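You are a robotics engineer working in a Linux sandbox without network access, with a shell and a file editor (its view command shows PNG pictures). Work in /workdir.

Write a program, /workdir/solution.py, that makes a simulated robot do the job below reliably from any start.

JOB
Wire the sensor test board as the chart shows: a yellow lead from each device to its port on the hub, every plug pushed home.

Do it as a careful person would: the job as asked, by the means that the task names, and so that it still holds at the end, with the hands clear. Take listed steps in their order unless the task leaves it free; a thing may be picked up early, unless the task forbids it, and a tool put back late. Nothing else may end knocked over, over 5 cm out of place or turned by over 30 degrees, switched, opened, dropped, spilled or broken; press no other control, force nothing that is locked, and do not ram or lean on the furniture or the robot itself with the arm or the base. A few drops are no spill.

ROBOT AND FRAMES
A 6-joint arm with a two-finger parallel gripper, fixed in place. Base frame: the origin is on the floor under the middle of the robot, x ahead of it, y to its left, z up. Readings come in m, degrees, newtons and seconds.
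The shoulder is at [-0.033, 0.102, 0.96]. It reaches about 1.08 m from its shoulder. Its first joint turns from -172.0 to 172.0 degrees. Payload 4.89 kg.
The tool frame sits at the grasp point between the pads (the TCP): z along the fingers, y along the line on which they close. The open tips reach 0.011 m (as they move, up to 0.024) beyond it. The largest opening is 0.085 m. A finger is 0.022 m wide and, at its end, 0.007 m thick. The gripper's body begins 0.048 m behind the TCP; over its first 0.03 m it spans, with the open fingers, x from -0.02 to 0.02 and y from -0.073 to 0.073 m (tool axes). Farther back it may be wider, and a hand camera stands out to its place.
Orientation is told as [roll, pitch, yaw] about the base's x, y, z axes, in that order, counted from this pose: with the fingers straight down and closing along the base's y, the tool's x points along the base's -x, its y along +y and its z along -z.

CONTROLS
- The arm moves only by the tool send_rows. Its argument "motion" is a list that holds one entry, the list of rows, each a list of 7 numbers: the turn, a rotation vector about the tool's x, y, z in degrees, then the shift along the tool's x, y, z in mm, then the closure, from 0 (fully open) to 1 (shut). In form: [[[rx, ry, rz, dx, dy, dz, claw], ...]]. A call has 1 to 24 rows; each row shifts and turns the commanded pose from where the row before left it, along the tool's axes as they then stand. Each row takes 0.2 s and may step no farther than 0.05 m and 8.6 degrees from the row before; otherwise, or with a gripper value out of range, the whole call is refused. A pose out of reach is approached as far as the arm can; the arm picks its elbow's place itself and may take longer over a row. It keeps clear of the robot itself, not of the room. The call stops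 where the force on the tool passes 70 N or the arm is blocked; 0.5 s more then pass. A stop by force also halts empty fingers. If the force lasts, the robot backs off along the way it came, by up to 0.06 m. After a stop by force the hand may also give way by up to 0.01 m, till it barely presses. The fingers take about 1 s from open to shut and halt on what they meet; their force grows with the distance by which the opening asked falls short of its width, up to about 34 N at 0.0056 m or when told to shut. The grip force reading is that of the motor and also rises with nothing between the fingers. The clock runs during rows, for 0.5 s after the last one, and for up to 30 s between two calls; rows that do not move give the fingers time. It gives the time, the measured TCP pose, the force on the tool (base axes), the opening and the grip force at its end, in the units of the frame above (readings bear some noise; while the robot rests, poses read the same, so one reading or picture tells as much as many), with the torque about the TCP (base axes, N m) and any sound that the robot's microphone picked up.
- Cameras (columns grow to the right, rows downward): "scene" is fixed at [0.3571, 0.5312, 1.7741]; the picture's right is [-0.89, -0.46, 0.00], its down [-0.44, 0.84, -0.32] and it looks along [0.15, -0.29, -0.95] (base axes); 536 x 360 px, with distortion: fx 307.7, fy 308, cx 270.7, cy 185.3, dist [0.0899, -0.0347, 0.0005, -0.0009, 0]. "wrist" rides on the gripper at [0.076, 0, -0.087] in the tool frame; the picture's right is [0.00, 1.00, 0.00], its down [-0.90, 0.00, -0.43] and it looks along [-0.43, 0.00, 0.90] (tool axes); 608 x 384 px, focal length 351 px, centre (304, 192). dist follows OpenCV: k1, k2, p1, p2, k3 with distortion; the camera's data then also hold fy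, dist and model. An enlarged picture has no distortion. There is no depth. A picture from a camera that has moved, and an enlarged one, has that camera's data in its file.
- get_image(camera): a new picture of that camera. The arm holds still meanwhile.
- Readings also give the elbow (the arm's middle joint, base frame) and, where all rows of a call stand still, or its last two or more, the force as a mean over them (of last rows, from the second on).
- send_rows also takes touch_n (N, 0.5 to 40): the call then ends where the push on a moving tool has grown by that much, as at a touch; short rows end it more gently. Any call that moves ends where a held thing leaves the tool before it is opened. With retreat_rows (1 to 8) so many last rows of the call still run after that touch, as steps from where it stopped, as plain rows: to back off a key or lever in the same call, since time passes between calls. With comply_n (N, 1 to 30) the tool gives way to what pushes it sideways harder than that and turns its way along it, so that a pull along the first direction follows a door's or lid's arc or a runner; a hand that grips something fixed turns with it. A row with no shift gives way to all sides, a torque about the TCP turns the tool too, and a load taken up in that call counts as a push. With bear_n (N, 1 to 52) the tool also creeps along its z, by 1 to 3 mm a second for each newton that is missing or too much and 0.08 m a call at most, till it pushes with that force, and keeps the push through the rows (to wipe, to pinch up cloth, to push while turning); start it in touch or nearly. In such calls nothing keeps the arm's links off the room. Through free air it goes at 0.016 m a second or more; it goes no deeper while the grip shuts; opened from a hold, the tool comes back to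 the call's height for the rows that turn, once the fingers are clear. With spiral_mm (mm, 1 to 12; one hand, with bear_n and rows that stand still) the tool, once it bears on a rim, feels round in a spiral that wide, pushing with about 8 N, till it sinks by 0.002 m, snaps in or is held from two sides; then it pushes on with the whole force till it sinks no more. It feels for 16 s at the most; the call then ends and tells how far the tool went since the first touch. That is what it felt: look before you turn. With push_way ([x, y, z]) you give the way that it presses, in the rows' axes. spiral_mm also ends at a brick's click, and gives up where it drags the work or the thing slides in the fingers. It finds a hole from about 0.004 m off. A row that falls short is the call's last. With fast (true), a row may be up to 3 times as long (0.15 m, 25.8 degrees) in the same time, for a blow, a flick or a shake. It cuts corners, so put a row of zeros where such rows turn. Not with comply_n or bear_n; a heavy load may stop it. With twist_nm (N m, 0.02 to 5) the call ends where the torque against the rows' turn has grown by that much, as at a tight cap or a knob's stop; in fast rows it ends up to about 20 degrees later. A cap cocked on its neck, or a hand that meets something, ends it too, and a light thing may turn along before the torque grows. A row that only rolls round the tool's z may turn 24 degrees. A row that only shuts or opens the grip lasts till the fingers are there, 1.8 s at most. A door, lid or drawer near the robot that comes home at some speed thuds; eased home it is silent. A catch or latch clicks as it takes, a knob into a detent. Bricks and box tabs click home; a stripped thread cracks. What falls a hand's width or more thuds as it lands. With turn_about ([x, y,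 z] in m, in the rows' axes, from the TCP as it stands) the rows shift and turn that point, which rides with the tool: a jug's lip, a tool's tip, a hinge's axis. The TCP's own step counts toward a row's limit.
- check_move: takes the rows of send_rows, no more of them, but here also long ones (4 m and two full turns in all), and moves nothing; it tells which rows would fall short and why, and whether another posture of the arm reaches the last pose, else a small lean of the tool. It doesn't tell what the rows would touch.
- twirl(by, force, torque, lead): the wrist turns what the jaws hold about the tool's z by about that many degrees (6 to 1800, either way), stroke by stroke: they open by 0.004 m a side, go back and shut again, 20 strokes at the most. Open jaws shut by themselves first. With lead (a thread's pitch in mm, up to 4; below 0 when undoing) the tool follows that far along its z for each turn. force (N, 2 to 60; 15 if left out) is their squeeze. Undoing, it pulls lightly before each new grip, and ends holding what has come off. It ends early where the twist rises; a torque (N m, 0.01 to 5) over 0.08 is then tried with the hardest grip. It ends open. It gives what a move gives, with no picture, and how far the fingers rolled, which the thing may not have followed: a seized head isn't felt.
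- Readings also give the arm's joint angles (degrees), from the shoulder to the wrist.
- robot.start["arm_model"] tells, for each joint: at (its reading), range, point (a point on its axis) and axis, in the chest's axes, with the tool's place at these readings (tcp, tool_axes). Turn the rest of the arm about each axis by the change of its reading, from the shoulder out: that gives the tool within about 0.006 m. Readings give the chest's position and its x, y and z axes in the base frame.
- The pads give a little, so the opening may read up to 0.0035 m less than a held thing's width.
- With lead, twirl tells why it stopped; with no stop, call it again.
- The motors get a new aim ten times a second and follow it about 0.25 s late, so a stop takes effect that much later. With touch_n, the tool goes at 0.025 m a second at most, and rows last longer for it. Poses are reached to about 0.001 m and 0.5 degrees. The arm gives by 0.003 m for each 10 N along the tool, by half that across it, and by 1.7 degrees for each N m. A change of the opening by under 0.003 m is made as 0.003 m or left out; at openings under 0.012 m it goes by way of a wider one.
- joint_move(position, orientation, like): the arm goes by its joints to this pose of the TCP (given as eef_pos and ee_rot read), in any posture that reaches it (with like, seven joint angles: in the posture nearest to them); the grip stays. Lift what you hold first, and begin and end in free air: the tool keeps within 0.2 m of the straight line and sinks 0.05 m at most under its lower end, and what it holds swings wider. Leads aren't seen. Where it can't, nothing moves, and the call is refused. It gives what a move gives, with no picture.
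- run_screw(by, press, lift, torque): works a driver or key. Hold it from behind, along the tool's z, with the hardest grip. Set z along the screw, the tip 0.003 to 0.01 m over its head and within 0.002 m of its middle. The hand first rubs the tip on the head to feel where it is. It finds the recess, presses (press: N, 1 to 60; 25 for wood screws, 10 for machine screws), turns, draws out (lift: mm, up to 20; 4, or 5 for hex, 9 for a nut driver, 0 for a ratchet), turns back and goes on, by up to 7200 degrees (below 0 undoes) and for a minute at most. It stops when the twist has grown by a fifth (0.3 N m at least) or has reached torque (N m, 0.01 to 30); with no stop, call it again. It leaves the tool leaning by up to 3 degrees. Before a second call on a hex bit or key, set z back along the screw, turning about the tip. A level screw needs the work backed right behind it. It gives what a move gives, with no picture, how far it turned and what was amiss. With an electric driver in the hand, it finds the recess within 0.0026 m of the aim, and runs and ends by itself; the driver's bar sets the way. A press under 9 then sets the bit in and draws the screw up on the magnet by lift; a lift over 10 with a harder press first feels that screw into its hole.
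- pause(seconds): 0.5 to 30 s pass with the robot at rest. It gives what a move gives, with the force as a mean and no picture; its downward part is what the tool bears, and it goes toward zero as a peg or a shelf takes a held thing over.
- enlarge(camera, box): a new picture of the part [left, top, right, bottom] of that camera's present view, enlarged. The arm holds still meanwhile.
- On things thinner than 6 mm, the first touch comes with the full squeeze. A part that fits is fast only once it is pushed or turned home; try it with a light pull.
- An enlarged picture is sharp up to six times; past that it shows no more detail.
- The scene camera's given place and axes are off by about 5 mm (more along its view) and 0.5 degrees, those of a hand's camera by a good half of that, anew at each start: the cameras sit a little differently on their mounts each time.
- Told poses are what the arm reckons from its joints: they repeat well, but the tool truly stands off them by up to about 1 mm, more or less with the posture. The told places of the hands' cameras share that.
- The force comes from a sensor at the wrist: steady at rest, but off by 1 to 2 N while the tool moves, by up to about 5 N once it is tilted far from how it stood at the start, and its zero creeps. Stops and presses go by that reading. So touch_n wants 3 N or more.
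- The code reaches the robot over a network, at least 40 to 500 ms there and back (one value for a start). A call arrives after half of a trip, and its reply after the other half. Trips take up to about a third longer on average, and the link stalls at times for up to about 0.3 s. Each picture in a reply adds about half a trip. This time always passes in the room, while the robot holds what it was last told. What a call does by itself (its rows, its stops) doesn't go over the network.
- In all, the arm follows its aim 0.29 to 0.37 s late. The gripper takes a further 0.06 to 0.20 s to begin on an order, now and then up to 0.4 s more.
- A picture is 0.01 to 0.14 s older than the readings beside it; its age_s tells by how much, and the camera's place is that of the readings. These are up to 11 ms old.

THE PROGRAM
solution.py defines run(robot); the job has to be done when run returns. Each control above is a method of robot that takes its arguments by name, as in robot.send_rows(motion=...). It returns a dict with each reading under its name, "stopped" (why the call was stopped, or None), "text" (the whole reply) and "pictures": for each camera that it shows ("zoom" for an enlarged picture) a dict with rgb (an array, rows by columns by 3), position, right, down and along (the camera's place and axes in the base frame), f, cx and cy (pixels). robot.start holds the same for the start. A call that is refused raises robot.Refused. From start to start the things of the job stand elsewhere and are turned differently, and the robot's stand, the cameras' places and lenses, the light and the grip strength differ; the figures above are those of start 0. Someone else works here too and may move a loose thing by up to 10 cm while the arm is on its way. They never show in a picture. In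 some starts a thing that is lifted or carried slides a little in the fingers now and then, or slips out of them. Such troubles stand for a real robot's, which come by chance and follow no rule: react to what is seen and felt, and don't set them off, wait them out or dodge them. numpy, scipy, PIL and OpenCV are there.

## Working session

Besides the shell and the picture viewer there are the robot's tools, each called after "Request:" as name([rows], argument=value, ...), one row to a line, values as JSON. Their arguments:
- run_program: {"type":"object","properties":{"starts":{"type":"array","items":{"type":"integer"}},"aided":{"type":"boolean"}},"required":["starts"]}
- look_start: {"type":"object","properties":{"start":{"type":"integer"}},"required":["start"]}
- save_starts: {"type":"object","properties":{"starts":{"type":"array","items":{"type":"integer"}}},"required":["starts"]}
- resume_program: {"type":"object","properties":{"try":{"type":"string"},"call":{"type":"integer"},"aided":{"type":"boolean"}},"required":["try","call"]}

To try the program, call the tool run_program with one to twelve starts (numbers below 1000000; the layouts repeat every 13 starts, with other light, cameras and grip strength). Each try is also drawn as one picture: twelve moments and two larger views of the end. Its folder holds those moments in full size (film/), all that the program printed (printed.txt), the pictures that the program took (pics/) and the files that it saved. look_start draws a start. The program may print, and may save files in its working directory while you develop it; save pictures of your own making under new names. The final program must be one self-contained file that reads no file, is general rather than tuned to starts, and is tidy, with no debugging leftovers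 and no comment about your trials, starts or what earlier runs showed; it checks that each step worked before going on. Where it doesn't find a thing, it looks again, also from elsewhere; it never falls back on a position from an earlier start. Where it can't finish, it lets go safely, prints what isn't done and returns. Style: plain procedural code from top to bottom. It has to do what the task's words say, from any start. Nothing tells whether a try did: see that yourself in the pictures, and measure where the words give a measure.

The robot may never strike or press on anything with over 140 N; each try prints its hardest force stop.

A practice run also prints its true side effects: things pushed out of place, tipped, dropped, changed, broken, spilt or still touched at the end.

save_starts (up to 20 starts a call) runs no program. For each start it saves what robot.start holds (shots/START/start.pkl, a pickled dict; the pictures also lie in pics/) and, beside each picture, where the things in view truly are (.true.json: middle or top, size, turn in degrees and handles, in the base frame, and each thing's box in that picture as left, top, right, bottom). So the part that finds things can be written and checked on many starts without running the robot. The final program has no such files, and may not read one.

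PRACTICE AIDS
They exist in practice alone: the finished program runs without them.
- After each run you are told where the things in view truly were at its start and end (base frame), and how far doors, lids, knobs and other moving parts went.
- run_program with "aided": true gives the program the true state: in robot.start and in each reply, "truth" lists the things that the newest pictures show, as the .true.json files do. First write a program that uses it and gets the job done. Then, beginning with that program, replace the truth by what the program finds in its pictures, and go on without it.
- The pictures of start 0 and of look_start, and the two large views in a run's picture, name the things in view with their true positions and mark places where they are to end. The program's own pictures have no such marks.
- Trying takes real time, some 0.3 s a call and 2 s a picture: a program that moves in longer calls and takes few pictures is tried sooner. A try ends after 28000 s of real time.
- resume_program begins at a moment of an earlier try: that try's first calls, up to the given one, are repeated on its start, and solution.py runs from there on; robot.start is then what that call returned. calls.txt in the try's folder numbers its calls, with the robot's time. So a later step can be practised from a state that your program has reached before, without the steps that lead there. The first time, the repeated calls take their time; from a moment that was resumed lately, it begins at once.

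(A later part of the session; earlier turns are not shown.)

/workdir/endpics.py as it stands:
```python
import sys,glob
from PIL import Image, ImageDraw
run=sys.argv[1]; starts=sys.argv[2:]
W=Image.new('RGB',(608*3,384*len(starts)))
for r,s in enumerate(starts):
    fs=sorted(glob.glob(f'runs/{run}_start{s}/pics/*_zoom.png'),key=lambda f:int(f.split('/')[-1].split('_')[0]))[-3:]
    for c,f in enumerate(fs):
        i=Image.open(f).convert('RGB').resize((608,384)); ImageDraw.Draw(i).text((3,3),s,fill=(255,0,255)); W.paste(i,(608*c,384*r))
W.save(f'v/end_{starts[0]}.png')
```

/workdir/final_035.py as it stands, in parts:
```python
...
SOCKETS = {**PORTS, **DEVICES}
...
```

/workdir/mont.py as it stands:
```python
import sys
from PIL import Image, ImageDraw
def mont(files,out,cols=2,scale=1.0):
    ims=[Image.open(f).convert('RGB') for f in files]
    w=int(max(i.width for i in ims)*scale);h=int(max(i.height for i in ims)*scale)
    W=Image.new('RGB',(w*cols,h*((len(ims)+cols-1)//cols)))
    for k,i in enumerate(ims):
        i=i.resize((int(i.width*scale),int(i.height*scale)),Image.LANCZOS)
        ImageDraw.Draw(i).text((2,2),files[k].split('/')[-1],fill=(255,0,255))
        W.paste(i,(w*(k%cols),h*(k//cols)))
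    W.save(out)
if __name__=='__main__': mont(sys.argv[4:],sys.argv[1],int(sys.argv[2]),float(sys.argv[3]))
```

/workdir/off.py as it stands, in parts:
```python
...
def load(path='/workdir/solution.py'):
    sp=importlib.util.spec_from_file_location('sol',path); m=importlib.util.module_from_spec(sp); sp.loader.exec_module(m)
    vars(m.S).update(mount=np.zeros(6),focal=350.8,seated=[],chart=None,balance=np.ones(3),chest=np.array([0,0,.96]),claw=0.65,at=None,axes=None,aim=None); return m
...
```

Request:
resume_program(try="035_start504", call=988)

```text
start 504: the program ran to its end; ended at 2130 s after 16 calls; force stops 0; side effects: none; picture: runs/040_start504/film.png
truly, at the start (base frame, m): yellow lead middle [0.447, 0.63, 0.743]; yellow plug middle [0.462, 0.53, 0.747], turned 28.0 degrees; yellow plug middle [0.499, 0.543, 0.747], turned -168.0 degrees; yellow lead middle [0.639, 0.656, 0.743]; yellow plug middle [0.594, 0.564, 0.747], turned -8.0 degrees; yellow plug middle [0.632, 0.554, 0.747], turned 156.0 degrees; yellow lead middle [0.783, 0.503, 0.743]; yellow plug middle [0.811, 0.405, 0.747], turned 38.0 degrees; yellow plug middle [0.847, 0.424, 0.747], turned -166.0 degrees; yellow lead middle [0.756, 0.635, 0.743]; yellow plug middle [0.781, 0.536, 0.747], turned 32.0 degrees; yellow plug middle [0.819, 0.555, 0.747], turned -164.0 degrees; yellow lead middle [0.559, -0.129, 0.743]; yellow plug middle [0.538, -0.029, 0.747], turned 9.0 degrees; yellow plug middle [0.578, -0.029, 0.747], turned 167.0 degrees; yellow lead middle [0.661, -0.072, 0.743]
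truly, at the end (base frame, m): yellow lead middle [0.617, 0.272, 0.808]; yellow plug middle [0.695, 0.215, 0.792], turned -113.0 degrees; yellow plug middle [0.627, 0.326, 0.792], turned -70.0 degrees; yellow lead middle [0.563, 0.353, 0.806]; yellow plug middle [0.583, 0.282, 0.792], turned -128.0 degrees; yellow plug middle [0.515, 0.37, 0.792], turned -148.0 degrees; yellow lead middle [0.683, 0.307, 0.863]; yellow plug middle [0.627, 0.238, 0.792], turned -46.0 degrees; yellow lead middle [0.641, 0.367, 0.835]; yellow plug middle [0.583, 0.326, 0.793], turned -95.0 degrees; yellow lead middle [0.553, 0.184, 0.797]; yellow plug middle [0.515, 0.26, 0.792], turned 0.0 degrees; yellow plug middle [0.583, 0.193, 0.792], turned -72.0 degrees; yellow lead middle [0.65, 0.18, 0.811]; yellow plug middle [0.695, 0.125, 0.792], turned 73.0 degrees; yellow plug middle [0.583, 0.238, 0.792], turned -149.0 degrees
-90 [0.   0.18 0.25]
-150 [0.2  0.06 0.25]
-120 [0.11 0.15 0.25]
```

```bash
cd /workdir && cp final_035.py solution.py && cmp solution.py runs/035_start504/solution.py && echo restored; python3 mont.py v/m.png 4 0.7 runs/040_start504/side*.png
```

```text
restored
```

View /workdir/v/m.png

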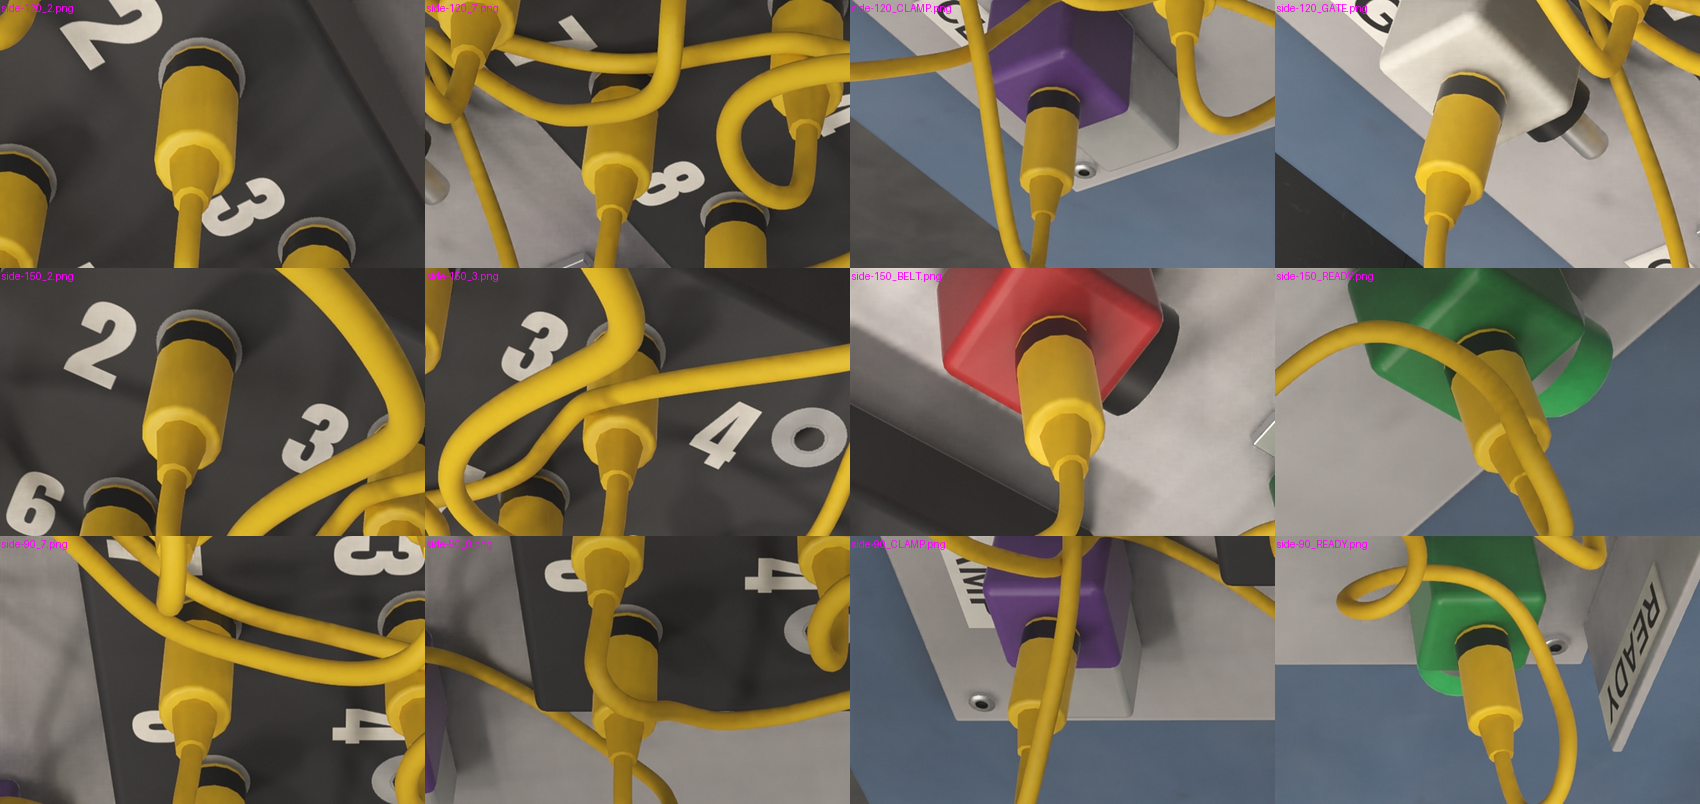

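```bash
cd /workdir && cat > where.py <<'E'
import sys,glob,json,numpy as np
s=int(sys.argv[1]); hub=np.array([float(sys.argv[2]),float(sys.argv[3]),0.7782])
import off; m=off.load('/workdir/final_035.py')
fs=sorted(glob.glob(f'runs/035_start{s}/pics/*_zoom.json'),key=lambda f:int(f.split('/')[-1].split('_')[0]))
last=None;out=[]
for f in fs:
    d=json.load(open(f)); p=np.array(d['position']); a=np.array(d['along'])
    ax=np.array([d['right'],d['down'],d['along']]).T
    ray=ax@np.array([(304-d['cx'])/d['f'],(192-d['cy'])/d['f'],1]); q=p+ray*(0.788-p[2])/ray[2]-hub
    n=min(m.SOCKETS,key=lambda n:np.linalg.norm(q[:2]-m.SOCKETS[n])); dist=np.linalg.norm(q[:2]-m.SOCKETS[n])
    if dist<0.006 and d['f']>480 and p[2]<0.99: out.append(f"{f.split('/')[-1].split('_')[0]}:{n}")
print(' '.join(out))
E
python3 where.py 504 0.605 0.26; echo; python3 where.py 503 0.555 0.26
```

```text
058:1 098:BELT 133:8 169:GATE 200:5 262:NEST B 294:READY 307:7 328:7 352:7 376:7 388:7 399:GATE 401:7 416:7 440:7 465:7 539:READY 552:7 580:7 592:7 617:7 632:7 656:7 681:7 705:7 729:7 778:READY 828:CLAMP 840:2 871:CLAMP 905:NEST A 917:3 948:NEST A 1000:AIR 1010:1 1012:6 1042:AIR

056:1 117:BELT 151:8 186:GATE 207:GATE 287:GATE 322:5 343:5 355:5 476:5 522:NEST B 558:READY 570:7 602:READY 637:CLAMP 650:2 680:CLAMP 735:NEST A 747:3 787:NEST A 841:AIR 853:6 892:AIR
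```

```bash
cd /workdir && ls runs/035_start504/pics/*.png | sed 's/.*\///' | awk -F_ '$1>=300 && $1<=735{printf "%s ",$1}'; python3 mont.py v/m.png 4 0.7 $(for k in 305 307 326 328 352 376 388 401 416 440 465 552 580 617 681 729; do ls runs/035_start504/pics/${k}_zoom.png 2>/dev/null; done)
```

```text
305 307 326 328 350 352 374 376 386 388 399 401 414 416 438 440 463 465 495 497 500 502 505 507 509 511 513 515 517 518 520 522 537 539 550 552 578 580 590 592 615 617 630 632 654 656 679 681 703 705 727 729 
```

View /workdir/v/m.png

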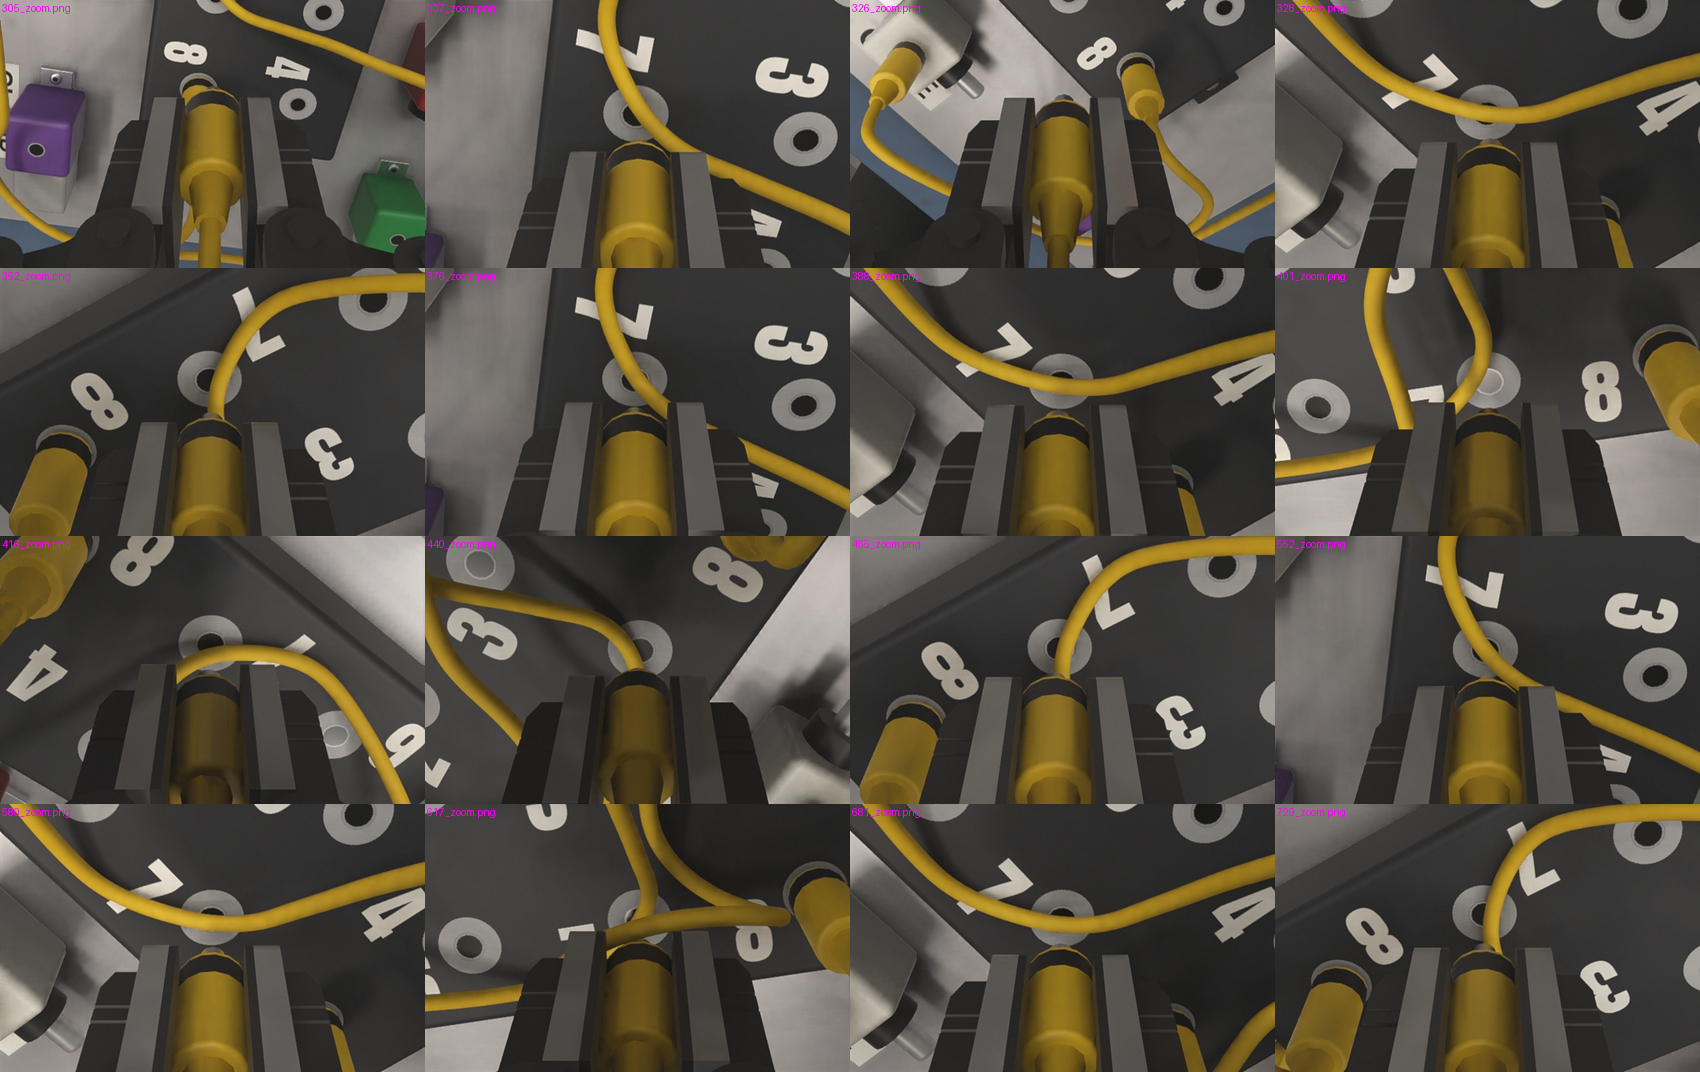

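```bash
cd /workdir && ls runs/035_start503/pics/*.png | sed 's/.*\///' | awk -F_ '$1>=180 && $1<=525{printf "%s ",$1}'; python3 mont.py v/m.png 4 0.7 $(ls runs/035_start503/pics/*.png | awk -F/ '{split($NF,a,"_"); n=a[1]+0; if ((n>=184 && n<=240) || (n>=320 && n<=410)) print}' | head -24)
```

```text
184 186 205 207 223 225 258 259 262 264 266 268 270 273 276 278 285 287 296 297 300 302 304 306 320 322 341 343 353 355 368 369 372 374 377 379 381 388 389 392 394 396 398 400 408 409 412 414 416 418 420 423 425 427 429 431 433 435 438 440 442 444 447 449 451 454 474 476 500 501 504 506 508 510 512 514 520 522 
```

View /workdir/v/m.png

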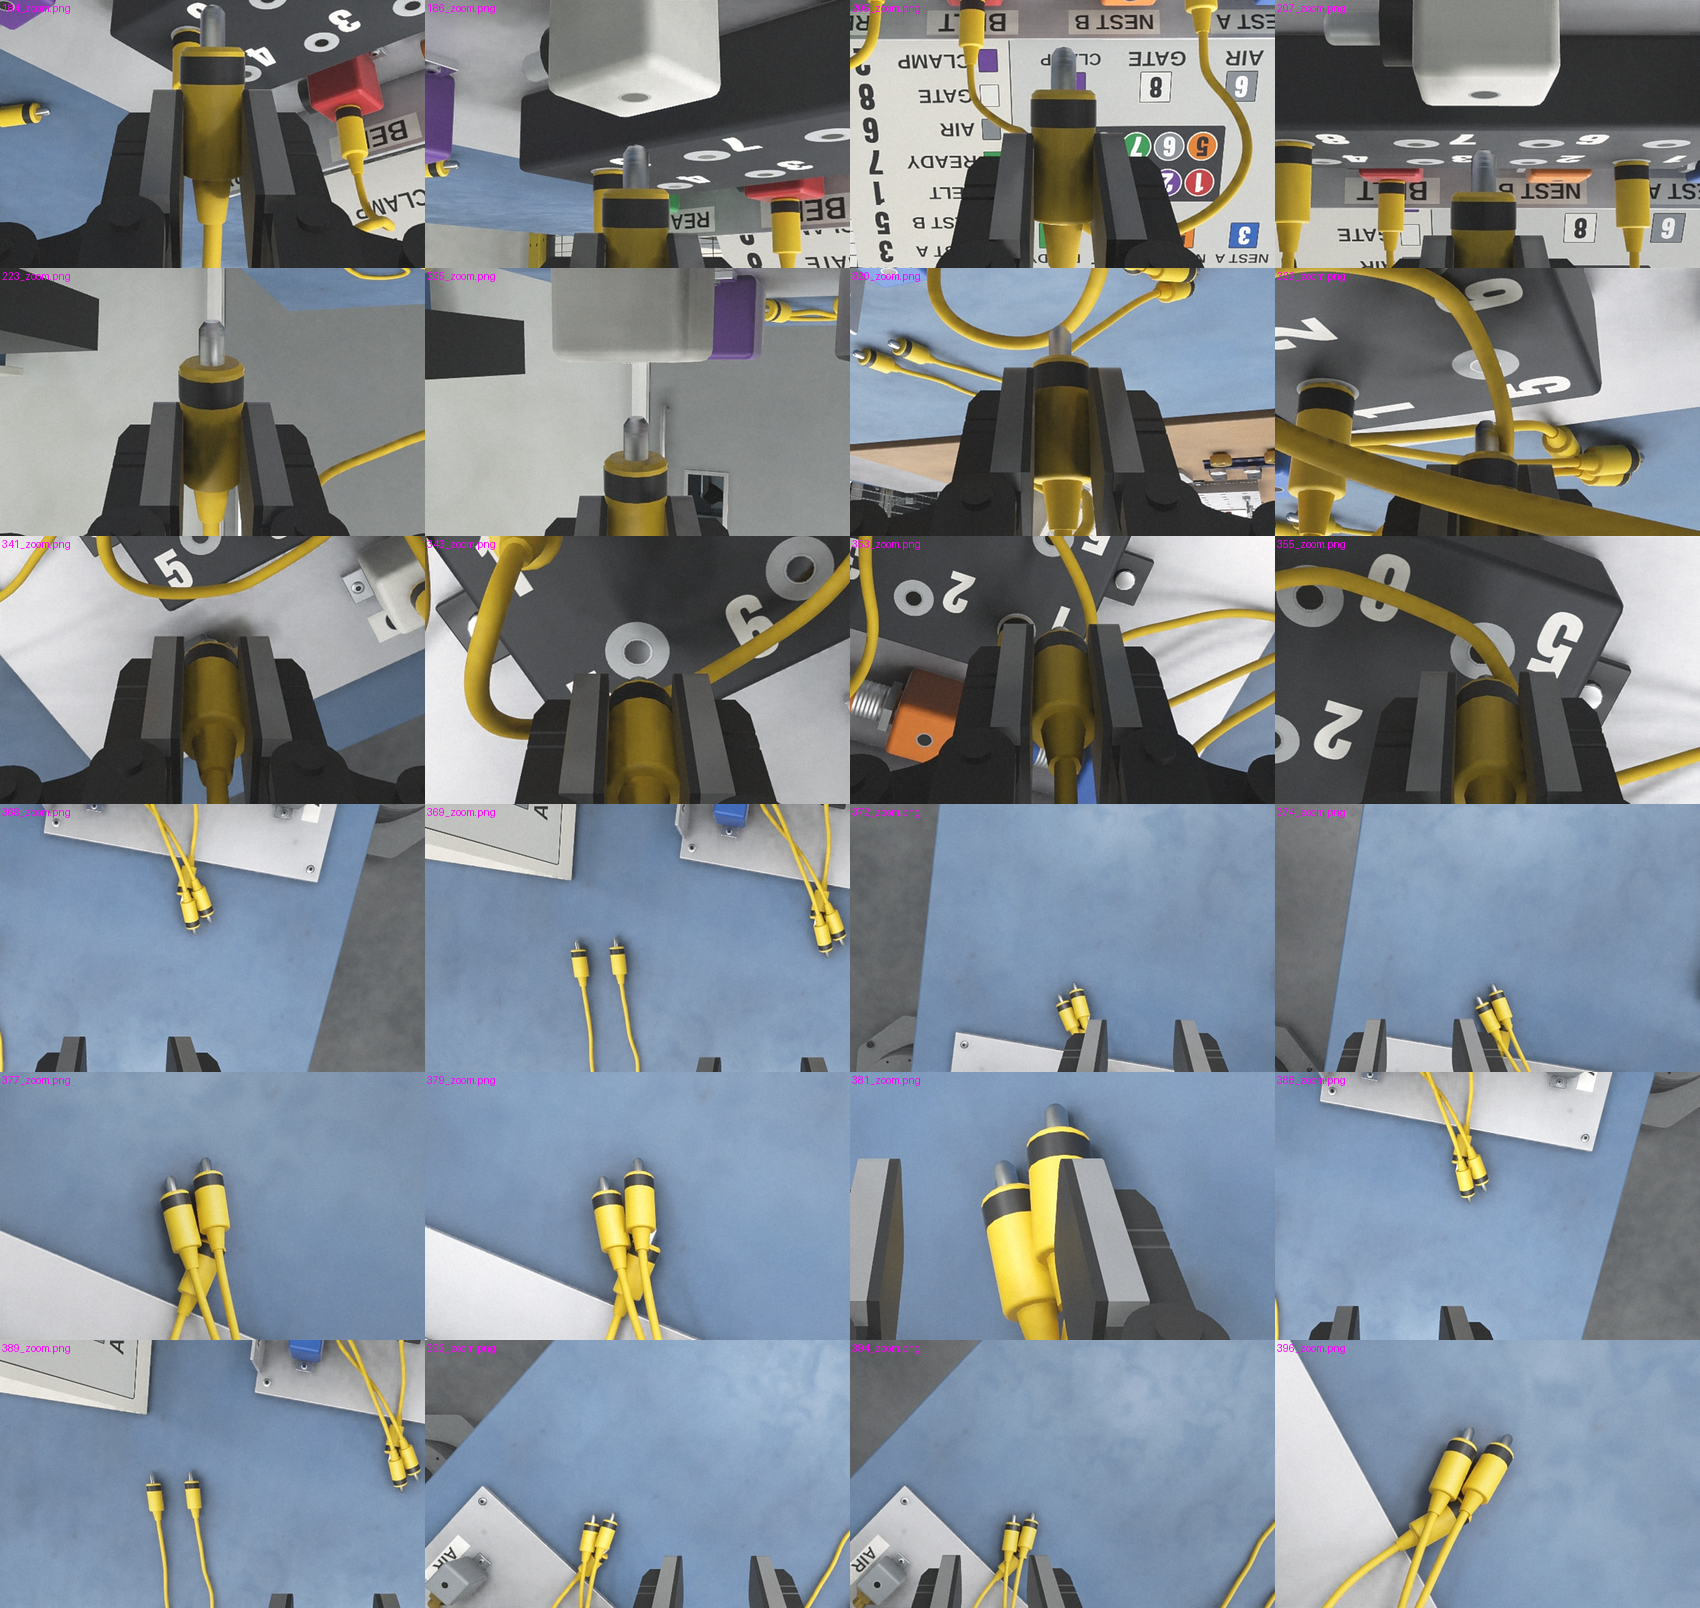

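```bash
cd /workdir && cmp solution.py final_035.py && echo final in place
```

```text
final in place
```

Request:
run_program(starts=[513,7001,7002,7003,7004,7005,7006,7007,7008,7009,7010,7011])

```text
start 513: the program ran to its end; ended at 1105 s after 546 calls; force stops 0; side effects: none; picture: runs/041_start513/film.png
truly, at the start (base frame, m): yellow lead middle [0.512, 0.56, 0.743]; yellow plug middle [0.464, 0.47, 0.747], turned -9.0 degrees; yellow plug middle [0.502, 0.459, 0.747], turned 151.0 degrees; yellow lead middle [0.59, 0.62, 0.744]; yellow plug middle [0.553, 0.517, 0.747], turned 162.0 degrees; yellow plug middle [0.59, 0.527, 0.747], turned -179.0 degrees; yellow lead middle [0.643, 0.613, 0.744]; yellow plug middle [0.646, 0.513, 0.747], turned 14.0 degrees; yellow plug middle [0.683, 0.518, 0.747], turned 15.0 degrees; yellow lead middle [0.773, 0.571, 0.743]; yellow plug middle [0.729, 0.48, 0.747], turned -8.0 degrees; yellow plug middle [0.767, 0.47, 0.747], turned 157.0 degrees; yellow lead middle [0.527, -0.163, 0.743]; yellow plug middle [0.516, -0.061, 0.747], turned 3.0 degrees; yellow plug middle [0.556, -0.065, 0.747], turned 161.0 degrees; yellow lead middle [0.637, -0.132, 0.743]
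truly, at the end (base frame, m): yellow lead middle [0.603, 0.306, 0.821]; yellow plug middle [0.645, 0.255, 0.792], turned -79.0 degrees; yellow plug middle [0.533, 0.276, 0.792], turned -120.0 degrees; yellow lead middle [0.571, 0.279, 0.81]; yellow plug middle [0.645, 0.345, 0.792], turned -46.0 degrees; yellow plug middle [0.577, 0.188, 0.793], turned 126.0 degrees; yellow lead middle [0.64, 0.239, 0.832]; yellow plug middle [0.578, 0.276, 0.792], turned -94.0 degrees; yellow plug middle [0.645, 0.165, 0.792], turned -14.0 degrees; yellow lead middle [0.497, 0.301, 0.811]; yellow plug middle [0.533, 0.232, 0.792], turned -127.0 degrees; yellow plug middle [0.465, 0.32, 0.792], turned -178.0 degrees; yellow lead middle [0.508, 0.128, 0.835]; yellow plug middle [0.533, 0.144, 0.792], turned -79.0 degrees; yellow plug middle [0.466, 0.209, 0.793], turned -85.0 degrees; yellow lead middle [0.555, 0.103, 0.843]

start 7001: the program ran to its end; ended at 1256 s after 618 calls; force stops 0; side effects: none; picture: runs/041_start7001/film.png
truly, at the start (base frame, m): yellow lead middle [0.453, 0.705, 0.743]; yellow plug middle [0.421, 0.609, 0.747], turned -1.0 degrees; yellow plug middle [0.46, 0.604, 0.747], turned 163.0 degrees; yellow lead middle [0.581, 0.694, 0.745]; yellow plug middle [0.52, 0.611, 0.747], turned 154.0 degrees; yellow plug middle [0.557, 0.596, 0.747], turned 162.0 degrees; yellow lead middle [0.608, 0.643, 0.743]; yellow plug middle [0.6, 0.542, 0.747], turned 16.0 degrees; yellow plug middle [0.639, 0.546, 0.747], turned 176.0 degrees; yellow lead middle [0.741, 0.687, 0.743]; yellow plug middle [0.687, 0.601, 0.747], turned -14.0 degrees; yellow plug middle [0.725, 0.587, 0.747], turned 150.0 degrees; yellow lead middle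 [0.437, -0.04, 0.743]; yellow plug middle [0.426, 0.062, 0.747], turned 3.0 degrees; yellow plug middle [0.466, 0.058, 0.747], turned 161.0 degrees; yellow lead middle [0.592, -0.082, 0.743]
truly, at the end (base frame, m): yellow lead middle [0.561, 0.35, 0.827]; yellow plug middle [0.527, 0.376, 0.792], turned -75.0 degrees; yellow plug middle [0.595, 0.265, 0.792], turned -20.0 degrees; yellow lead middle [0.518, 0.383, 0.822]; yellow plug middle [0.527, 0.288, 0.792], turned -47.0 degrees; yellow plug middle [0.595, 0.445, 0.792], turned 126.0 degrees; yellow lead middle [0.542, 0.409, 0.816]; yellow plug middle [0.483, 0.376, 0.792], turned -104.0 degrees; yellow plug middle [0.595, 0.355, 0.792], turned 96.0 degrees; yellow lead middle [0.457, 0.394, 0.801]; yellow plug middle [0.483, 0.332, 0.792], turned -120.0 degrees; yellow plug middle [0.416, 0.42, 0.792], turned -152.0 degrees; yellow lead middle [0.562, 0.239, 0.822]; yellow plug middle [0.595, 0.175, 0.792], turned 170.0 degrees; yellow plug middle [0.483, 0.288, 0.792], turned -84.0 degrees; yellow lead middle [0.462, 0.23, 0.84]
BELT: the plug was missed
BELT: the plug was missed

start 7002: the program ran to its end; ended at 967 s after 498 calls; force stops 0; side effects: none; picture: runs/041_start7002/film.png
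truly, at the start (base frame, m): yellow lead middle [0.403, 0.503, 0.743]; yellow plug middle [0.366, 0.408, 0.747], turned -3.0 degrees; yellow plug middle [0.405, 0.401, 0.747], turned 161.0 degrees; yellow lead middle [0.559, 0.496, 0.743]; yellow plug middle [0.499, 0.413, 0.747], turned -18.0 degrees; yellow plug middle [0.536, 0.397, 0.747], turned 147.0 degrees; yellow lead middle [0.642, 0.517, 0.743]; yellow plug middle [0.594, 0.427, 0.747], turned -10.0 degrees; yellow plug middle [0.632, 0.415, 0.747], turned 154.0 degrees; yellow lead middle [0.725, 0.503, 0.743]; yellow plug middle [0.682, 0.411, 0.747], turned -7.0 degrees; yellow plug middle [0.721, 0.401, 0.747], turned 157.0 degrees; yellow lead middle [0.414, -0.193, 0.743]; yellow plug middle [0.388, -0.094, 0.747], turned 12.0 degrees; yellow plug middle [0.428, -0.091, 0.747], turned 170.0 degrees; yellow lead middle [0.496, -0.239, 0.743]
truly, at the end (base frame, m): yellow lead middle [0.581, 0.212, 0.862]; yellow plug middle [0.595, 0.294, 0.792], turned 80.0 degrees; yellow plug middle [0.527, 0.138, 0.792], turned -52.0 degrees; yellow lead middle [0.58, 0.183, 0.84]; yellow plug middle [0.527, 0.226, 0.792], turned -79.0 degrees; yellow plug middle [0.595, 0.115, 0.792], turned -24.0 degrees; yellow lead middle [0.54, 0.265, 0.835]; yellow plug middle [0.483, 0.226, 0.792], turned -109.0 degrees; yellow plug middle [0.595, 0.205, 0.792], turned 30.0 degrees; yellow lead middle [0.462, 0.253, 0.805]; yellow plug middle [0.483, 0.182, 0.792], turned -124.0 degrees; yellow plug middle [0.415, 0.27, 0.792], turned -153.0 degrees; yellow lead middle [0.563, 0.09, 0.821]; yellow plug middle [0.595, 0.025, 0.792], turned 169.0 degrees; yellow plug middle [0.483, 0.138, 0.792], turned -79.0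 degrees; yellow lead middle [0.433, 0.091, 0.813]

start 7003: the program ran to its end; ended at 3083 s after 1358 calls; force stops 0; side effects: none; picture: runs/041_start7003/film.png
truly, at the start (base frame, m): yellow lead middle [0.456, 0.632, 0.743]; yellow plug middle [0.475, 0.532, 0.747], turned 29.0 degrees; yellow plug middle [0.512, 0.547, 0.747], turned -167.0 degrees; yellow lead middle [0.619, 0.64, 0.744]; yellow plug middle [0.565, 0.553, 0.747], turned 23.0 degrees; yellow plug middle [0.603, 0.54, 0.747], turned -113.0 degrees; yellow lead middle [0.656, 0.612, 0.744]; yellow plug middle [0.646, 0.51, 0.747], turned -175.0 degrees; yellow plug middle [0.686, 0.515, 0.747], turned -175.0 degrees; yellow lead middle [0.734, 0.661, 0.743]; yellow plug middle [0.738, 0.559, 0.747], turned 20.0 degrees; yellow plug middle [0.777, 0.568, 0.747], turned -175.0 degrees; yellow lead middle [0.481, -0.106, 0.743]; yellow plug middle [0.434, -0.016, 0.747], turned 25.0 degrees; yellow plug middle [0.472, -0.004, 0.747], turned 72.0 degrees; yellow lead middle [0.538, -0.083, 0.743]
truly, at the end (base frame, m): yellow lead middle [0.639, 0.275, 0.812]; yellow plug middle [0.645, 0.215, 0.792], turned -118.0 degrees; yellow plug middle [0.577, 0.326, 0.792], turned -81.0 degrees; yellow lead middle [0.58, 0.303, 0.826]; yellow plug middle [0.645, 0.395, 0.792], turned -124.0 degrees; yellow plug middle [0.577, 0.239, 0.792], turned 52.0 degrees; yellow lead middle [0.546, 0.324, 0.822]; yellow plug middle [0.533, 0.326, 0.792], turned 118.0 degrees; yellow plug middle [0.645, 0.305, 0.792], turned 107.0 degrees; yellow lead middle [0.488, 0.343, 0.814]; yellow plug middle [0.533, 0.282, 0.792], turned -118.0 degrees; yellow plug middle [0.465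, 0.37, 0.792], turned 167.0 degrees; yellow lead middle [0.546, 0.183, 0.818]; yellow plug middle [0.464, 0.15, 0.794], turned 91.0 degrees; yellow plug middle [0.577, 0.281, 0.794], turned -101.0 degrees; yellow lead middle [0.602, 0.201, 0.819]
NEST A: the plug slipped out of the fingers
NEST A: the lead is caught
NEST A: the plug did not get to its socket
The plug in socket NEST B has come out
NEST A: the plug cannot be brought to its socket as it is held
The plug in socket 5 has come out
NEST A: the plug fell out of its socket
NEST A: the plug cannot be gripped where it lies
NEST A: the lead's free plug was not found
NEST A: the lead is caught
The plug in socket GATE has come out
GATE: the lead is caught
GATE: the plug was missed
GATE: the lead's free plug was not found

start 7004: the program ran to its end; ended at 1305 s after 570 calls; force stops 0; side effects: none; picture: runs/041_start7004/film.png
truly, at the start (base frame, m): yellow lead middle [0.447, 0.63, 0.743]; yellow plug middle [0.462, 0.53, 0.747], turned 28.0 degrees; yellow plug middle [0.499, 0.543, 0.747], turned -168.0 degrees; yellow lead middle [0.639, 0.656, 0.743]; yellow plug middle [0.594, 0.564, 0.747], turned -8.0 degrees; yellow plug middle [0.632, 0.554, 0.747], turned 156.0 degrees; yellow lead middle [0.783, 0.503, 0.743]; yellow plug middle [0.811, 0.405, 0.747], turned 38.0 degrees; yellow plug middle [0.847, 0.424, 0.747], turned -166.0 degrees; yellow lead middle [0.756, 0.635, 0.743]; yellow plug middle [0.781, 0.536, 0.747], turned 32.0 degrees; yellow plug middle [0.819, 0.555, 0.747], turned -164.0 degrees; yellow lead middle [0.559, -0.129, 0.743]; yellow plug middle [0.538, -0.029, 0.747], turned 9.0 degrees; yellow plug middle [0.578, -0.029, 0.747], turned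 167.0 degrees; yellow lead middle [0.661, -0.072, 0.743]
truly, at the end (base frame, m): yellow lead middle [0.618, 0.272, 0.809]; yellow plug middle [0.695, 0.215, 0.792], turned -114.0 degrees; yellow plug middle [0.627, 0.326, 0.792], turned -70.0 degrees; yellow lead middle [0.566, 0.353, 0.806]; yellow plug middle [0.583, 0.282, 0.792], turned -129.0 degrees; yellow plug middle [0.516, 0.369, 0.793], turned -145.0 degrees; yellow lead middle [0.679, 0.314, 0.865]; yellow plug middle [0.695, 0.395, 0.792], turned -180.0 degrees; yellow plug middle [0.627, 0.238, 0.792], turned -44.0 degrees; yellow lead middle [0.672, 0.366, 0.83]; yellow plug middle [0.584, 0.327, 0.793], turned -141.0 degrees; yellow plug middle [0.695, 0.306, 0.793], turned 177.0 degrees; yellow lead middle [0.536, 0.177, 0.812]; yellow plug middle [0.515, 0.26, 0.792], turned -1.0 degrees; yellow plug middle [0.583, 0.194, 0.792], turned -71.0 degrees; yellow lead middle [0.605, 0.148, 0.823]

start 7005: the program ran to its end; ended at 1008 s after 556 calls; force stops 0; side effects: none; picture: runs/041_start7005/film.png
truly, at the start (base frame, m): yellow lead middle [0.455, 0.565, 0.743]; yellow plug middle [0.46, 0.464, 0.747], turned 21.0 degrees; yellow plug middle [0.499, 0.474, 0.747], turned -175.0 degrees; yellow lead middle [0.557, 0.567, 0.743]; yellow plug middle [0.546, 0.466, 0.747], turned 12.0 degrees; yellow plug middle [0.586, 0.47, 0.747], turned 176.0 degrees; yellow lead middle [0.689, 0.573, 0.743]; yellow plug middle [0.629, 0.491, 0.747], turned -18.0 degrees; yellow plug middle [0.665, 0.474, 0.747], turned 146.0 degrees; yellow lead middle [0.769, 0.582, 0.743]; yellow plug middle [0.72, 0.493, 0.747], turned -11.0 degrees; yellow plug middle [0.757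, 0.481, 0.747], turned 153.0 degrees; yellow lead middle [0.56, -0.144, 0.743]; yellow plug middle [0.496, -0.064, 0.747], turned 36.0 degrees; yellow plug middle [0.532, -0.046, 0.747], turned -166.0 degrees; yellow lead middle [0.656, -0.14, 0.743]
truly, at the end (base frame, m): yellow lead middle [0.647, 0.22, 0.841]; yellow plug middle [0.645, 0.165, 0.792], turned -113.0 degrees; yellow plug middle [0.577, 0.276, 0.792], turned -84.0 degrees; yellow lead middle [0.573, 0.222, 0.809]; yellow plug middle [0.533, 0.275, 0.792], turned -110.0 degrees; yellow plug middle [0.645, 0.255, 0.792], turned 24.0 degrees; yellow lead middle [0.604, 0.274, 0.818]; yellow plug middle [0.577, 0.188, 0.792], turned -128.0 degrees; yellow plug middle [0.645, 0.344, 0.792], turned -169.0 degrees; yellow lead middle [0.523, 0.304, 0.807]; yellow plug middle [0.533, 0.232, 0.792], turned -128.0 degrees; yellow plug middle [0.465, 0.32, 0.792], turned -170.0 degrees; yellow lead middle [0.615, 0.14, 0.816]; yellow plug middle [0.645, 0.075, 0.792], turned 173.0 degrees; yellow plug middle [0.533, 0.188, 0.792], turned -78.0 degrees; yellow lead middle [0.517, 0.134, 0.84]

start 7006: the program ran to its end; ended at 1042 s after 519 calls; force stops 0; side effects: none; picture: runs/041_start7006/film.png
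truly, at the start (base frame, m): yellow lead middle [0.432, 0.673, 0.743]; yellow plug middle [0.426, 0.571, 0.747], turned 14.0 degrees; yellow plug middle [0.465, 0.577, 0.747], turned 179.0 degrees; yellow lead middle [0.544, 0.652, 0.743]; yellow plug middle [0.546, 0.55, 0.747], turned 19.0 degrees; yellow plug middle [0.585, 0.559, 0.747], turned -176.0 degrees; yellow lead middle [0.635, 0.649, 0.743]; yellow plug middle [0.625, 0.548, 0.747], turned 12.0 degrees; yellow plug middle [0.664, 0.552, 0.747], turned 176.0 degrees; yellow lead middle [0.784, 0.659, 0.743]; yellow plug middle [0.75, 0.564, 0.747], turned -2.0 degrees; yellow plug middle [0.789, 0.558, 0.747], turned 162.0 degrees; yellow lead middle [0.498, -0.048, 0.743]; yellow plug middle [0.486, 0.054, 0.747], turned 4.0 degrees; yellow plug middle [0.526, 0.051, 0.747], turned 162.0 degrees; yellow lead middle [0.598, -0.022, 0.743]
truly, at the end (base frame, m): yellow lead middle [0.569, 0.332, 0.805]; yellow plug middle [0.645, 0.265, 0.792], turned -113.0 degrees; yellow plug middle [0.577, 0.376, 0.792], turned -69.0 degrees; yellow lead middle [0.58, 0.332, 0.824]; yellow plug middle [0.533, 0.376, 0.792], turned -105.0 degrees; yellow plug middle [0.645, 0.355, 0.792], turned 17.0 degrees; yellow lead middle [0.569, 0.38, 0.815]; yellow plug middle [0.576, 0.288, 0.792], turned -38.0 degrees; yellow plug middle [0.645, 0.445, 0.792], turned 117.0 degrees; yellow lead middle [0.512, 0.402, 0.806]; yellow plug middle [0.533, 0.332, 0.792], turned -127.0 degrees; yellow plug middle [0.465, 0.42, 0.792], turned -153.0 degrees; yellow lead middle [0.487, 0.226, 0.812]; yellow plug middle [0.465, 0.31, 0.792], turned 3.0 degrees; yellow plug middle [0.533, 0.243, 0.793], turned -75.0 degrees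; yellow lead middle [0.555, 0.198, 0.823]

start 7007: the program ran to its end; ended at 1192 s after 593 calls; force stops 0; side effects: none; picture: runs/041_start7007/film.png
truly, at the start (base frame, m): yellow lead middle [0.498, 0.583, 0.743]; yellow plug middle [0.48, 0.483, 0.747], turned 8.0 degrees; yellow plug middle [0.52, 0.483, 0.747], turned 172.0 degrees; yellow lead middle [0.587, 0.556, 0.743]; yellow plug middle [0.556, 0.459, 0.747], turned 0.0 degrees; yellow plug middle [0.596, 0.454, 0.747], turned 165.0 degrees; yellow lead middle [0.689, 0.566, 0.743]; yellow plug middle [0.644, 0.475, 0.747], turned -9.0 degrees; yellow plug middle [0.682, 0.465, 0.747], turned 156.0 degrees; yellow lead middle [0.813, 0.547, 0.743]; yellow plug middle [0.767, 0.456, 0.747], turned -9.0 degrees; yellow plug middle [0.805, 0.446, 0.747], turned 155.0 degrees; yellow lead middle [0.517, -0.128, 0.743]; yellow plug middle [0.517, -0.026, 0.747], turned -3.0 degrees; yellow plug middle [0.556, -0.033, 0.747], turned 155.0 degrees; yellow lead middle [0.604, -0.138, 0.743]
truly, at the end (base frame, m): yellow lead middle [0.65, 0.241, 0.827]; yellow plug middle [0.645, 0.165, 0.792], turned -112.0 degrees; yellow plug middle [0.577, 0.276, 0.792], turned -97.0 degrees; yellow lead middle [0.568, 0.282, 0.818]; yellow plug middle [0.577, 0.188, 0.792], turned -39.0 degrees; yellow plug middle [0.645, 0.346, 0.792], turned 112.0 degrees; yellow lead middle [0.587, 0.312, 0.818]; yellow plug middle [0.533, 0.276, 0.792], turned -55.0 degrees; yellow plug middle [0.645, 0.255, 0.792], turned 17.0 degrees; yellow lead middle [0.506, 0.293, 0.8]; yellow plug middle [0.533, 0.232, 0.792], turned -127.0 degrees; yellow plug middle [0.465, 0.32, 0.792],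 turned -158.0 degrees; yellow lead middle [0.509, 0.138, 0.817]; yellow plug middle [0.533, 0.144, 0.792], turned -80.0 degrees; yellow plug middle [0.465, 0.21, 0.792], turned -78.0 degrees; yellow lead middle [0.556, 0.099, 0.816]
NEST A: the plug was missed
NEST A: the plug was missed

start 7008: the program ran to its end; ended at 1051 s after 559 calls; force stops 0; side effects: none; picture: runs/041_start7008/film.png
truly, at the start (base frame, m): yellow lead middle [0.573, 0.546, 0.743]; yellow plug middle [0.592, 0.446, 0.747], turned 29.0 degrees; yellow plug middle [0.629, 0.461, 0.747], turned -167.0 degrees; yellow lead middle [0.684, 0.577, 0.743]; yellow plug middle [0.709, 0.479, 0.747], turned 32.0 degrees; yellow plug middle [0.745, 0.496, 0.747], turned -163.0 degrees; yellow lead middle [0.915, 0.49, 0.743]; yellow plug middle [0.914, 0.388, 0.747], turned 17.0 degrees; yellow plug middle [0.953, 0.396, 0.747], turned -178.0 degrees; yellow lead middle [0.812, 0.545, 0.743]; yellow plug middle [0.786, 0.447, 0.747], turned 3.0 degrees; yellow plug middle [0.826, 0.444, 0.747], turned 167.0 degrees; yellow lead middle [0.575, -0.136, 0.743]; yellow plug middle [0.606, -0.039, 0.747], turned -20.0 degrees; yellow plug middle [0.641, -0.058, 0.747], turned 138.0 degrees; yellow lead middle [0.78, -0.168, 0.745]
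truly, at the end (base frame, m): yellow lead middle [0.746, 0.307, 0.812]; yellow plug middle [0.795, 0.255, 0.792], turned -73.0 degrees; yellow plug middle [0.683, 0.276, 0.792], turned -99.0 degrees; yellow lead middle [0.791, 0.24, 0.83]; yellow plug middle [0.727, 0.276, 0.792], turned -80.0 degrees; yellow plug middle [0.795, 0.166, 0.793], turned -25.0 degrees; yellow lead middle [0.667, 0.296, 0.877]; yellow plug middle [0.683, 0.232, 0.792], turned -125.0 degrees; yellow plug middle [0.615, 0.32, 0.792], turned -56.0 degrees; yellow lead middle [0.721, 0.278, 0.809]; yellow plug middle [0.727, 0.188, 0.792], turned -52.0 degrees; yellow plug middle [0.795, 0.345, 0.792], turned 119.0 degrees; yellow lead middle [0.754, 0.14, 0.817]; yellow plug middle [0.795, 0.075, 0.792], turned -171.0 degrees; yellow plug middle [0.683, 0.188, 0.792], turned -81.0 degrees; yellow lead middle [0.658, 0.128, 0.837]
CLAMP: the plug is no longer where it was seen

start 7009: the program ran to its end; ended at 1188 s after 592 calls; force stops 0; side effects: none; picture: runs/041_start7009/film.png
truly, at the start (base frame, m): yellow lead middle [0.496, 0.655, 0.743]; yellow plug middle [0.494, 0.554, 0.747], turned 17.0 degrees; yellow plug middle [0.533, 0.561, 0.747], turned -179.0 degrees; yellow lead middle [0.611, 0.664, 0.743]; yellow plug middle [0.599, 0.563, 0.747], turned 11.0 degrees; yellow plug middle [0.639, 0.567, 0.747], turned 176.0 degrees; yellow lead middle [0.678, 0.658, 0.743]; yellow plug middle [0.68, 0.556, 0.747], turned 19.0 degrees; yellow plug middle [0.719, 0.565, 0.747], turned -177.0 degrees; yellow lead middle [0.771, 0.649, 0.743]; yellow plug middle [0.754, 0.549, 0.747], turned 8.0 degrees; yellow plug middle [0.794, 0.55, 0.747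], turned 173.0 degrees; yellow lead middle [0.494, -0.042, 0.743]; yellow plug middle [0.525, 0.055, 0.747], turned -21.0 degrees; yellow plug middle [0.561, 0.036, 0.747], turned 137.0 degrees; yellow lead middle [0.639, -0.025, 0.743]
truly, at the end (base frame, m): yellow lead middle [0.695, 0.316, 0.841]; yellow plug middle [0.695, 0.265, 0.792], turned -113.0 degrees; yellow plug middle [0.627, 0.376, 0.792], turned -80.0 degrees; yellow lead middle [0.638, 0.412, 0.817]; yellow plug middle [0.583, 0.376, 0.792], turned -61.0 degrees; yellow plug middle [0.695, 0.355, 0.792], turned 9.0 degrees; yellow lead middle [0.619, 0.38, 0.814]; yellow plug middle [0.627, 0.288, 0.792], turned -30.0 degrees; yellow plug middle [0.695, 0.445, 0.792], turned 121.0 degrees; yellow lead middle [0.562, 0.403, 0.805]; yellow plug middle [0.583, 0.332, 0.792], turned -124.0 degrees; yellow plug middle [0.515, 0.42, 0.792], turned -154.0 degrees; yellow lead middle [0.53, 0.231, 0.803]; yellow plug middle [0.514, 0.311, 0.793], turned 0.0 degrees; yellow plug middle [0.583, 0.244, 0.792], turned -72.0 degrees; yellow lead middle [0.606, 0.199, 0.823]
CLAMP: the plug cannot be brought to its socket as it is held

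start 7010: the program ran to its end; ended at 1132 s after 515 calls; force stops 0; side effects: none; picture: runs/041_start7010/film.png
truly, at the start (base frame, m): yellow lead middle [0.513, 0.546, 0.743]; yellow plug middle [0.545, 0.45, 0.747], turned 36.0 degrees; yellow plug middle [0.58, 0.469, 0.747], turned -160.0 degrees; yellow lead middle [0.653, 0.593, 0.743]; yellow plug middle [0.657, 0.491, 0.747], turned 20.0 degrees; yellow plug middle [0.696, 0.5, 0.747], turned -176.0 degrees; yellow lead middle [0.76, 0.541, 0.743]; yellow plug middle [0.743, 0.44, 0.747], turned 8.0 degrees; yellow plug middle [0.783, 0.441, 0.747], turned 173.0 degrees; yellow lead middle [0.877, 0.563, 0.743]; yellow plug middle [0.88, 0.461, 0.747], turned 20.0 degrees; yellow plug middle [0.919, 0.47, 0.747], turned -176.0 degrees; yellow lead middle [0.649, -0.154, 0.743]; yellow plug middle [0.624, -0.055, 0.747], turned 12.0 degrees; yellow plug middle [0.664, -0.053, 0.747], turned 169.0 degrees; yellow lead middle [0.709, -0.16, 0.743]
truly, at the end (base frame, m): yellow lead middle [0.7, 0.307, 0.821]; yellow plug middle [0.745, 0.255, 0.792], turned -66.0 degrees; yellow plug middle [0.633, 0.276, 0.792], turned -110.0 degrees; yellow lead middle [0.737, 0.24, 0.839]; yellow plug middle [0.678, 0.276, 0.793], turned -81.0 degrees; yellow plug middle [0.745, 0.165, 0.792], turned -24.0 degrees; yellow lead middle [0.67, 0.278, 0.813]; yellow plug middle [0.677, 0.188, 0.792], turned -39.0 degrees; yellow plug middle [0.745, 0.345, 0.792], turned 111.0 degrees; yellow lead middle [0.615, 0.303, 0.807]; yellow plug middle [0.633, 0.232, 0.792], turned -128.0 degrees; yellow plug middle [0.565, 0.32, 0.792], turned -142.0 degrees; yellow lead middle [0.614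, 0.132, 0.831]; yellow plug middle [0.633, 0.144, 0.792], turned -80.0 degrees; yellow plug middle [0.565, 0.21, 0.792], turned -75.0 degrees; yellow lead middle [0.655, 0.097, 0.829]

start 7011: the program ran to its end; ended at 1473 s after 675 calls; force stops 0; side effects: none; picture: runs/041_start7011/film.png
truly, at the start (base frame, m): yellow lead middle [0.362, 0.682, 0.743]; yellow plug middle [0.39, 0.585, 0.747], turned 34.0 degrees; yellow plug middle [0.426, 0.603, 0.747], turned -162.0 degrees; yellow lead middle [0.508, 0.677, 0.743]; yellow plug middle [0.506, 0.575, 0.747], turned 17.0 degrees; yellow plug middle [0.545, 0.582, 0.747], turned -179.0 degrees; yellow lead middle [0.653, 0.686, 0.743]; yellow plug middle [0.601, 0.598, 0.747], turned -14.0 degrees; yellow plug middle [0.638, 0.585, 0.747], turned 149.0 degrees; yellow lead middle [0.718, 0.692, 0.743]; yellow plug middle [0.7, 0.592, 0.747], turned 9.0 degrees; yellow plug middle [0.74, 0.593, 0.747], turned 174.0 degrees; yellow lead middle [0.43, -0.062, 0.743]; yellow plug middle [0.435, 0.04, 0.747], turned -6.0 degrees; yellow plug middle [0.474, 0.03, 0.747], turned 152.0 degrees; yellow lead middle [0.601, -0.052, 0.743]
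truly, at the end (base frame, m): yellow lead middle [0.552, 0.348, 0.818]; yellow plug middle [0.595, 0.265, 0.792], turned -170.0 degrees; yellow plug middle [0.527, 0.376, 0.792], turned 34.0 degrees; yellow lead middle [0.524, 0.34, 0.828]; yellow plug middle [0.483, 0.376, 0.792], turned -102.0 degrees; yellow plug middle [0.595, 0.355, 0.792], turned 35.0 degrees; yellow lead middle [0.519, 0.381, 0.825]; yellow plug middle [0.527, 0.288, 0.792], turned -48.0 degrees; yellow plug middle [0.595, 0.446, 0.792], turned 115.0 degrees; yellow lead middle [0.432, 0.366, 0.798]; yellow plug middle [0.483, 0.332, 0.792], turned -118.0 degrees; yellow plug middle [0.415, 0.42, 0.792], turned 174.0 degrees; yellow lead middle [0.556, 0.237, 0.817]; yellow plug middle [0.595, 0.175, 0.792], turned -172.0 degrees; yellow plug middle [0.483, 0.288, 0.792], turned -78.0 degrees; yellow lead middle [0.465, 0.234, 0.828]
BELT: the lead's free plug was not found
CLAMP: the plug is no longer where it was seen
CLAMP: the plug is no longer where it was seen
```

```bash
cd /workdir; python3 endpics.py 041 7003 513 7001; python3 endpics.py 041 7002 7004 7005; python3 endpics.py 041 7006 7007 7008; python3 endpics.py 041 7009 7010 7011; sed -i 's/runs\/035_start/runs\/041_start/' where.py; python3 where.py 7003 0.555 0.26
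```

```text
056:1 096:BELT 132:8 168:GATE 254:NEST B 286:READY 299:7 332:READY 364:CLAMP 376:2 675:NEST A 688:3 733:NEST A 892:3 912:3 948:3 987:NEST A 1026:8 1045:8 1200:8 1233:GATE 1267:NEST B 1279:5 1323:NEST B 1387:6 1418:AIR
```

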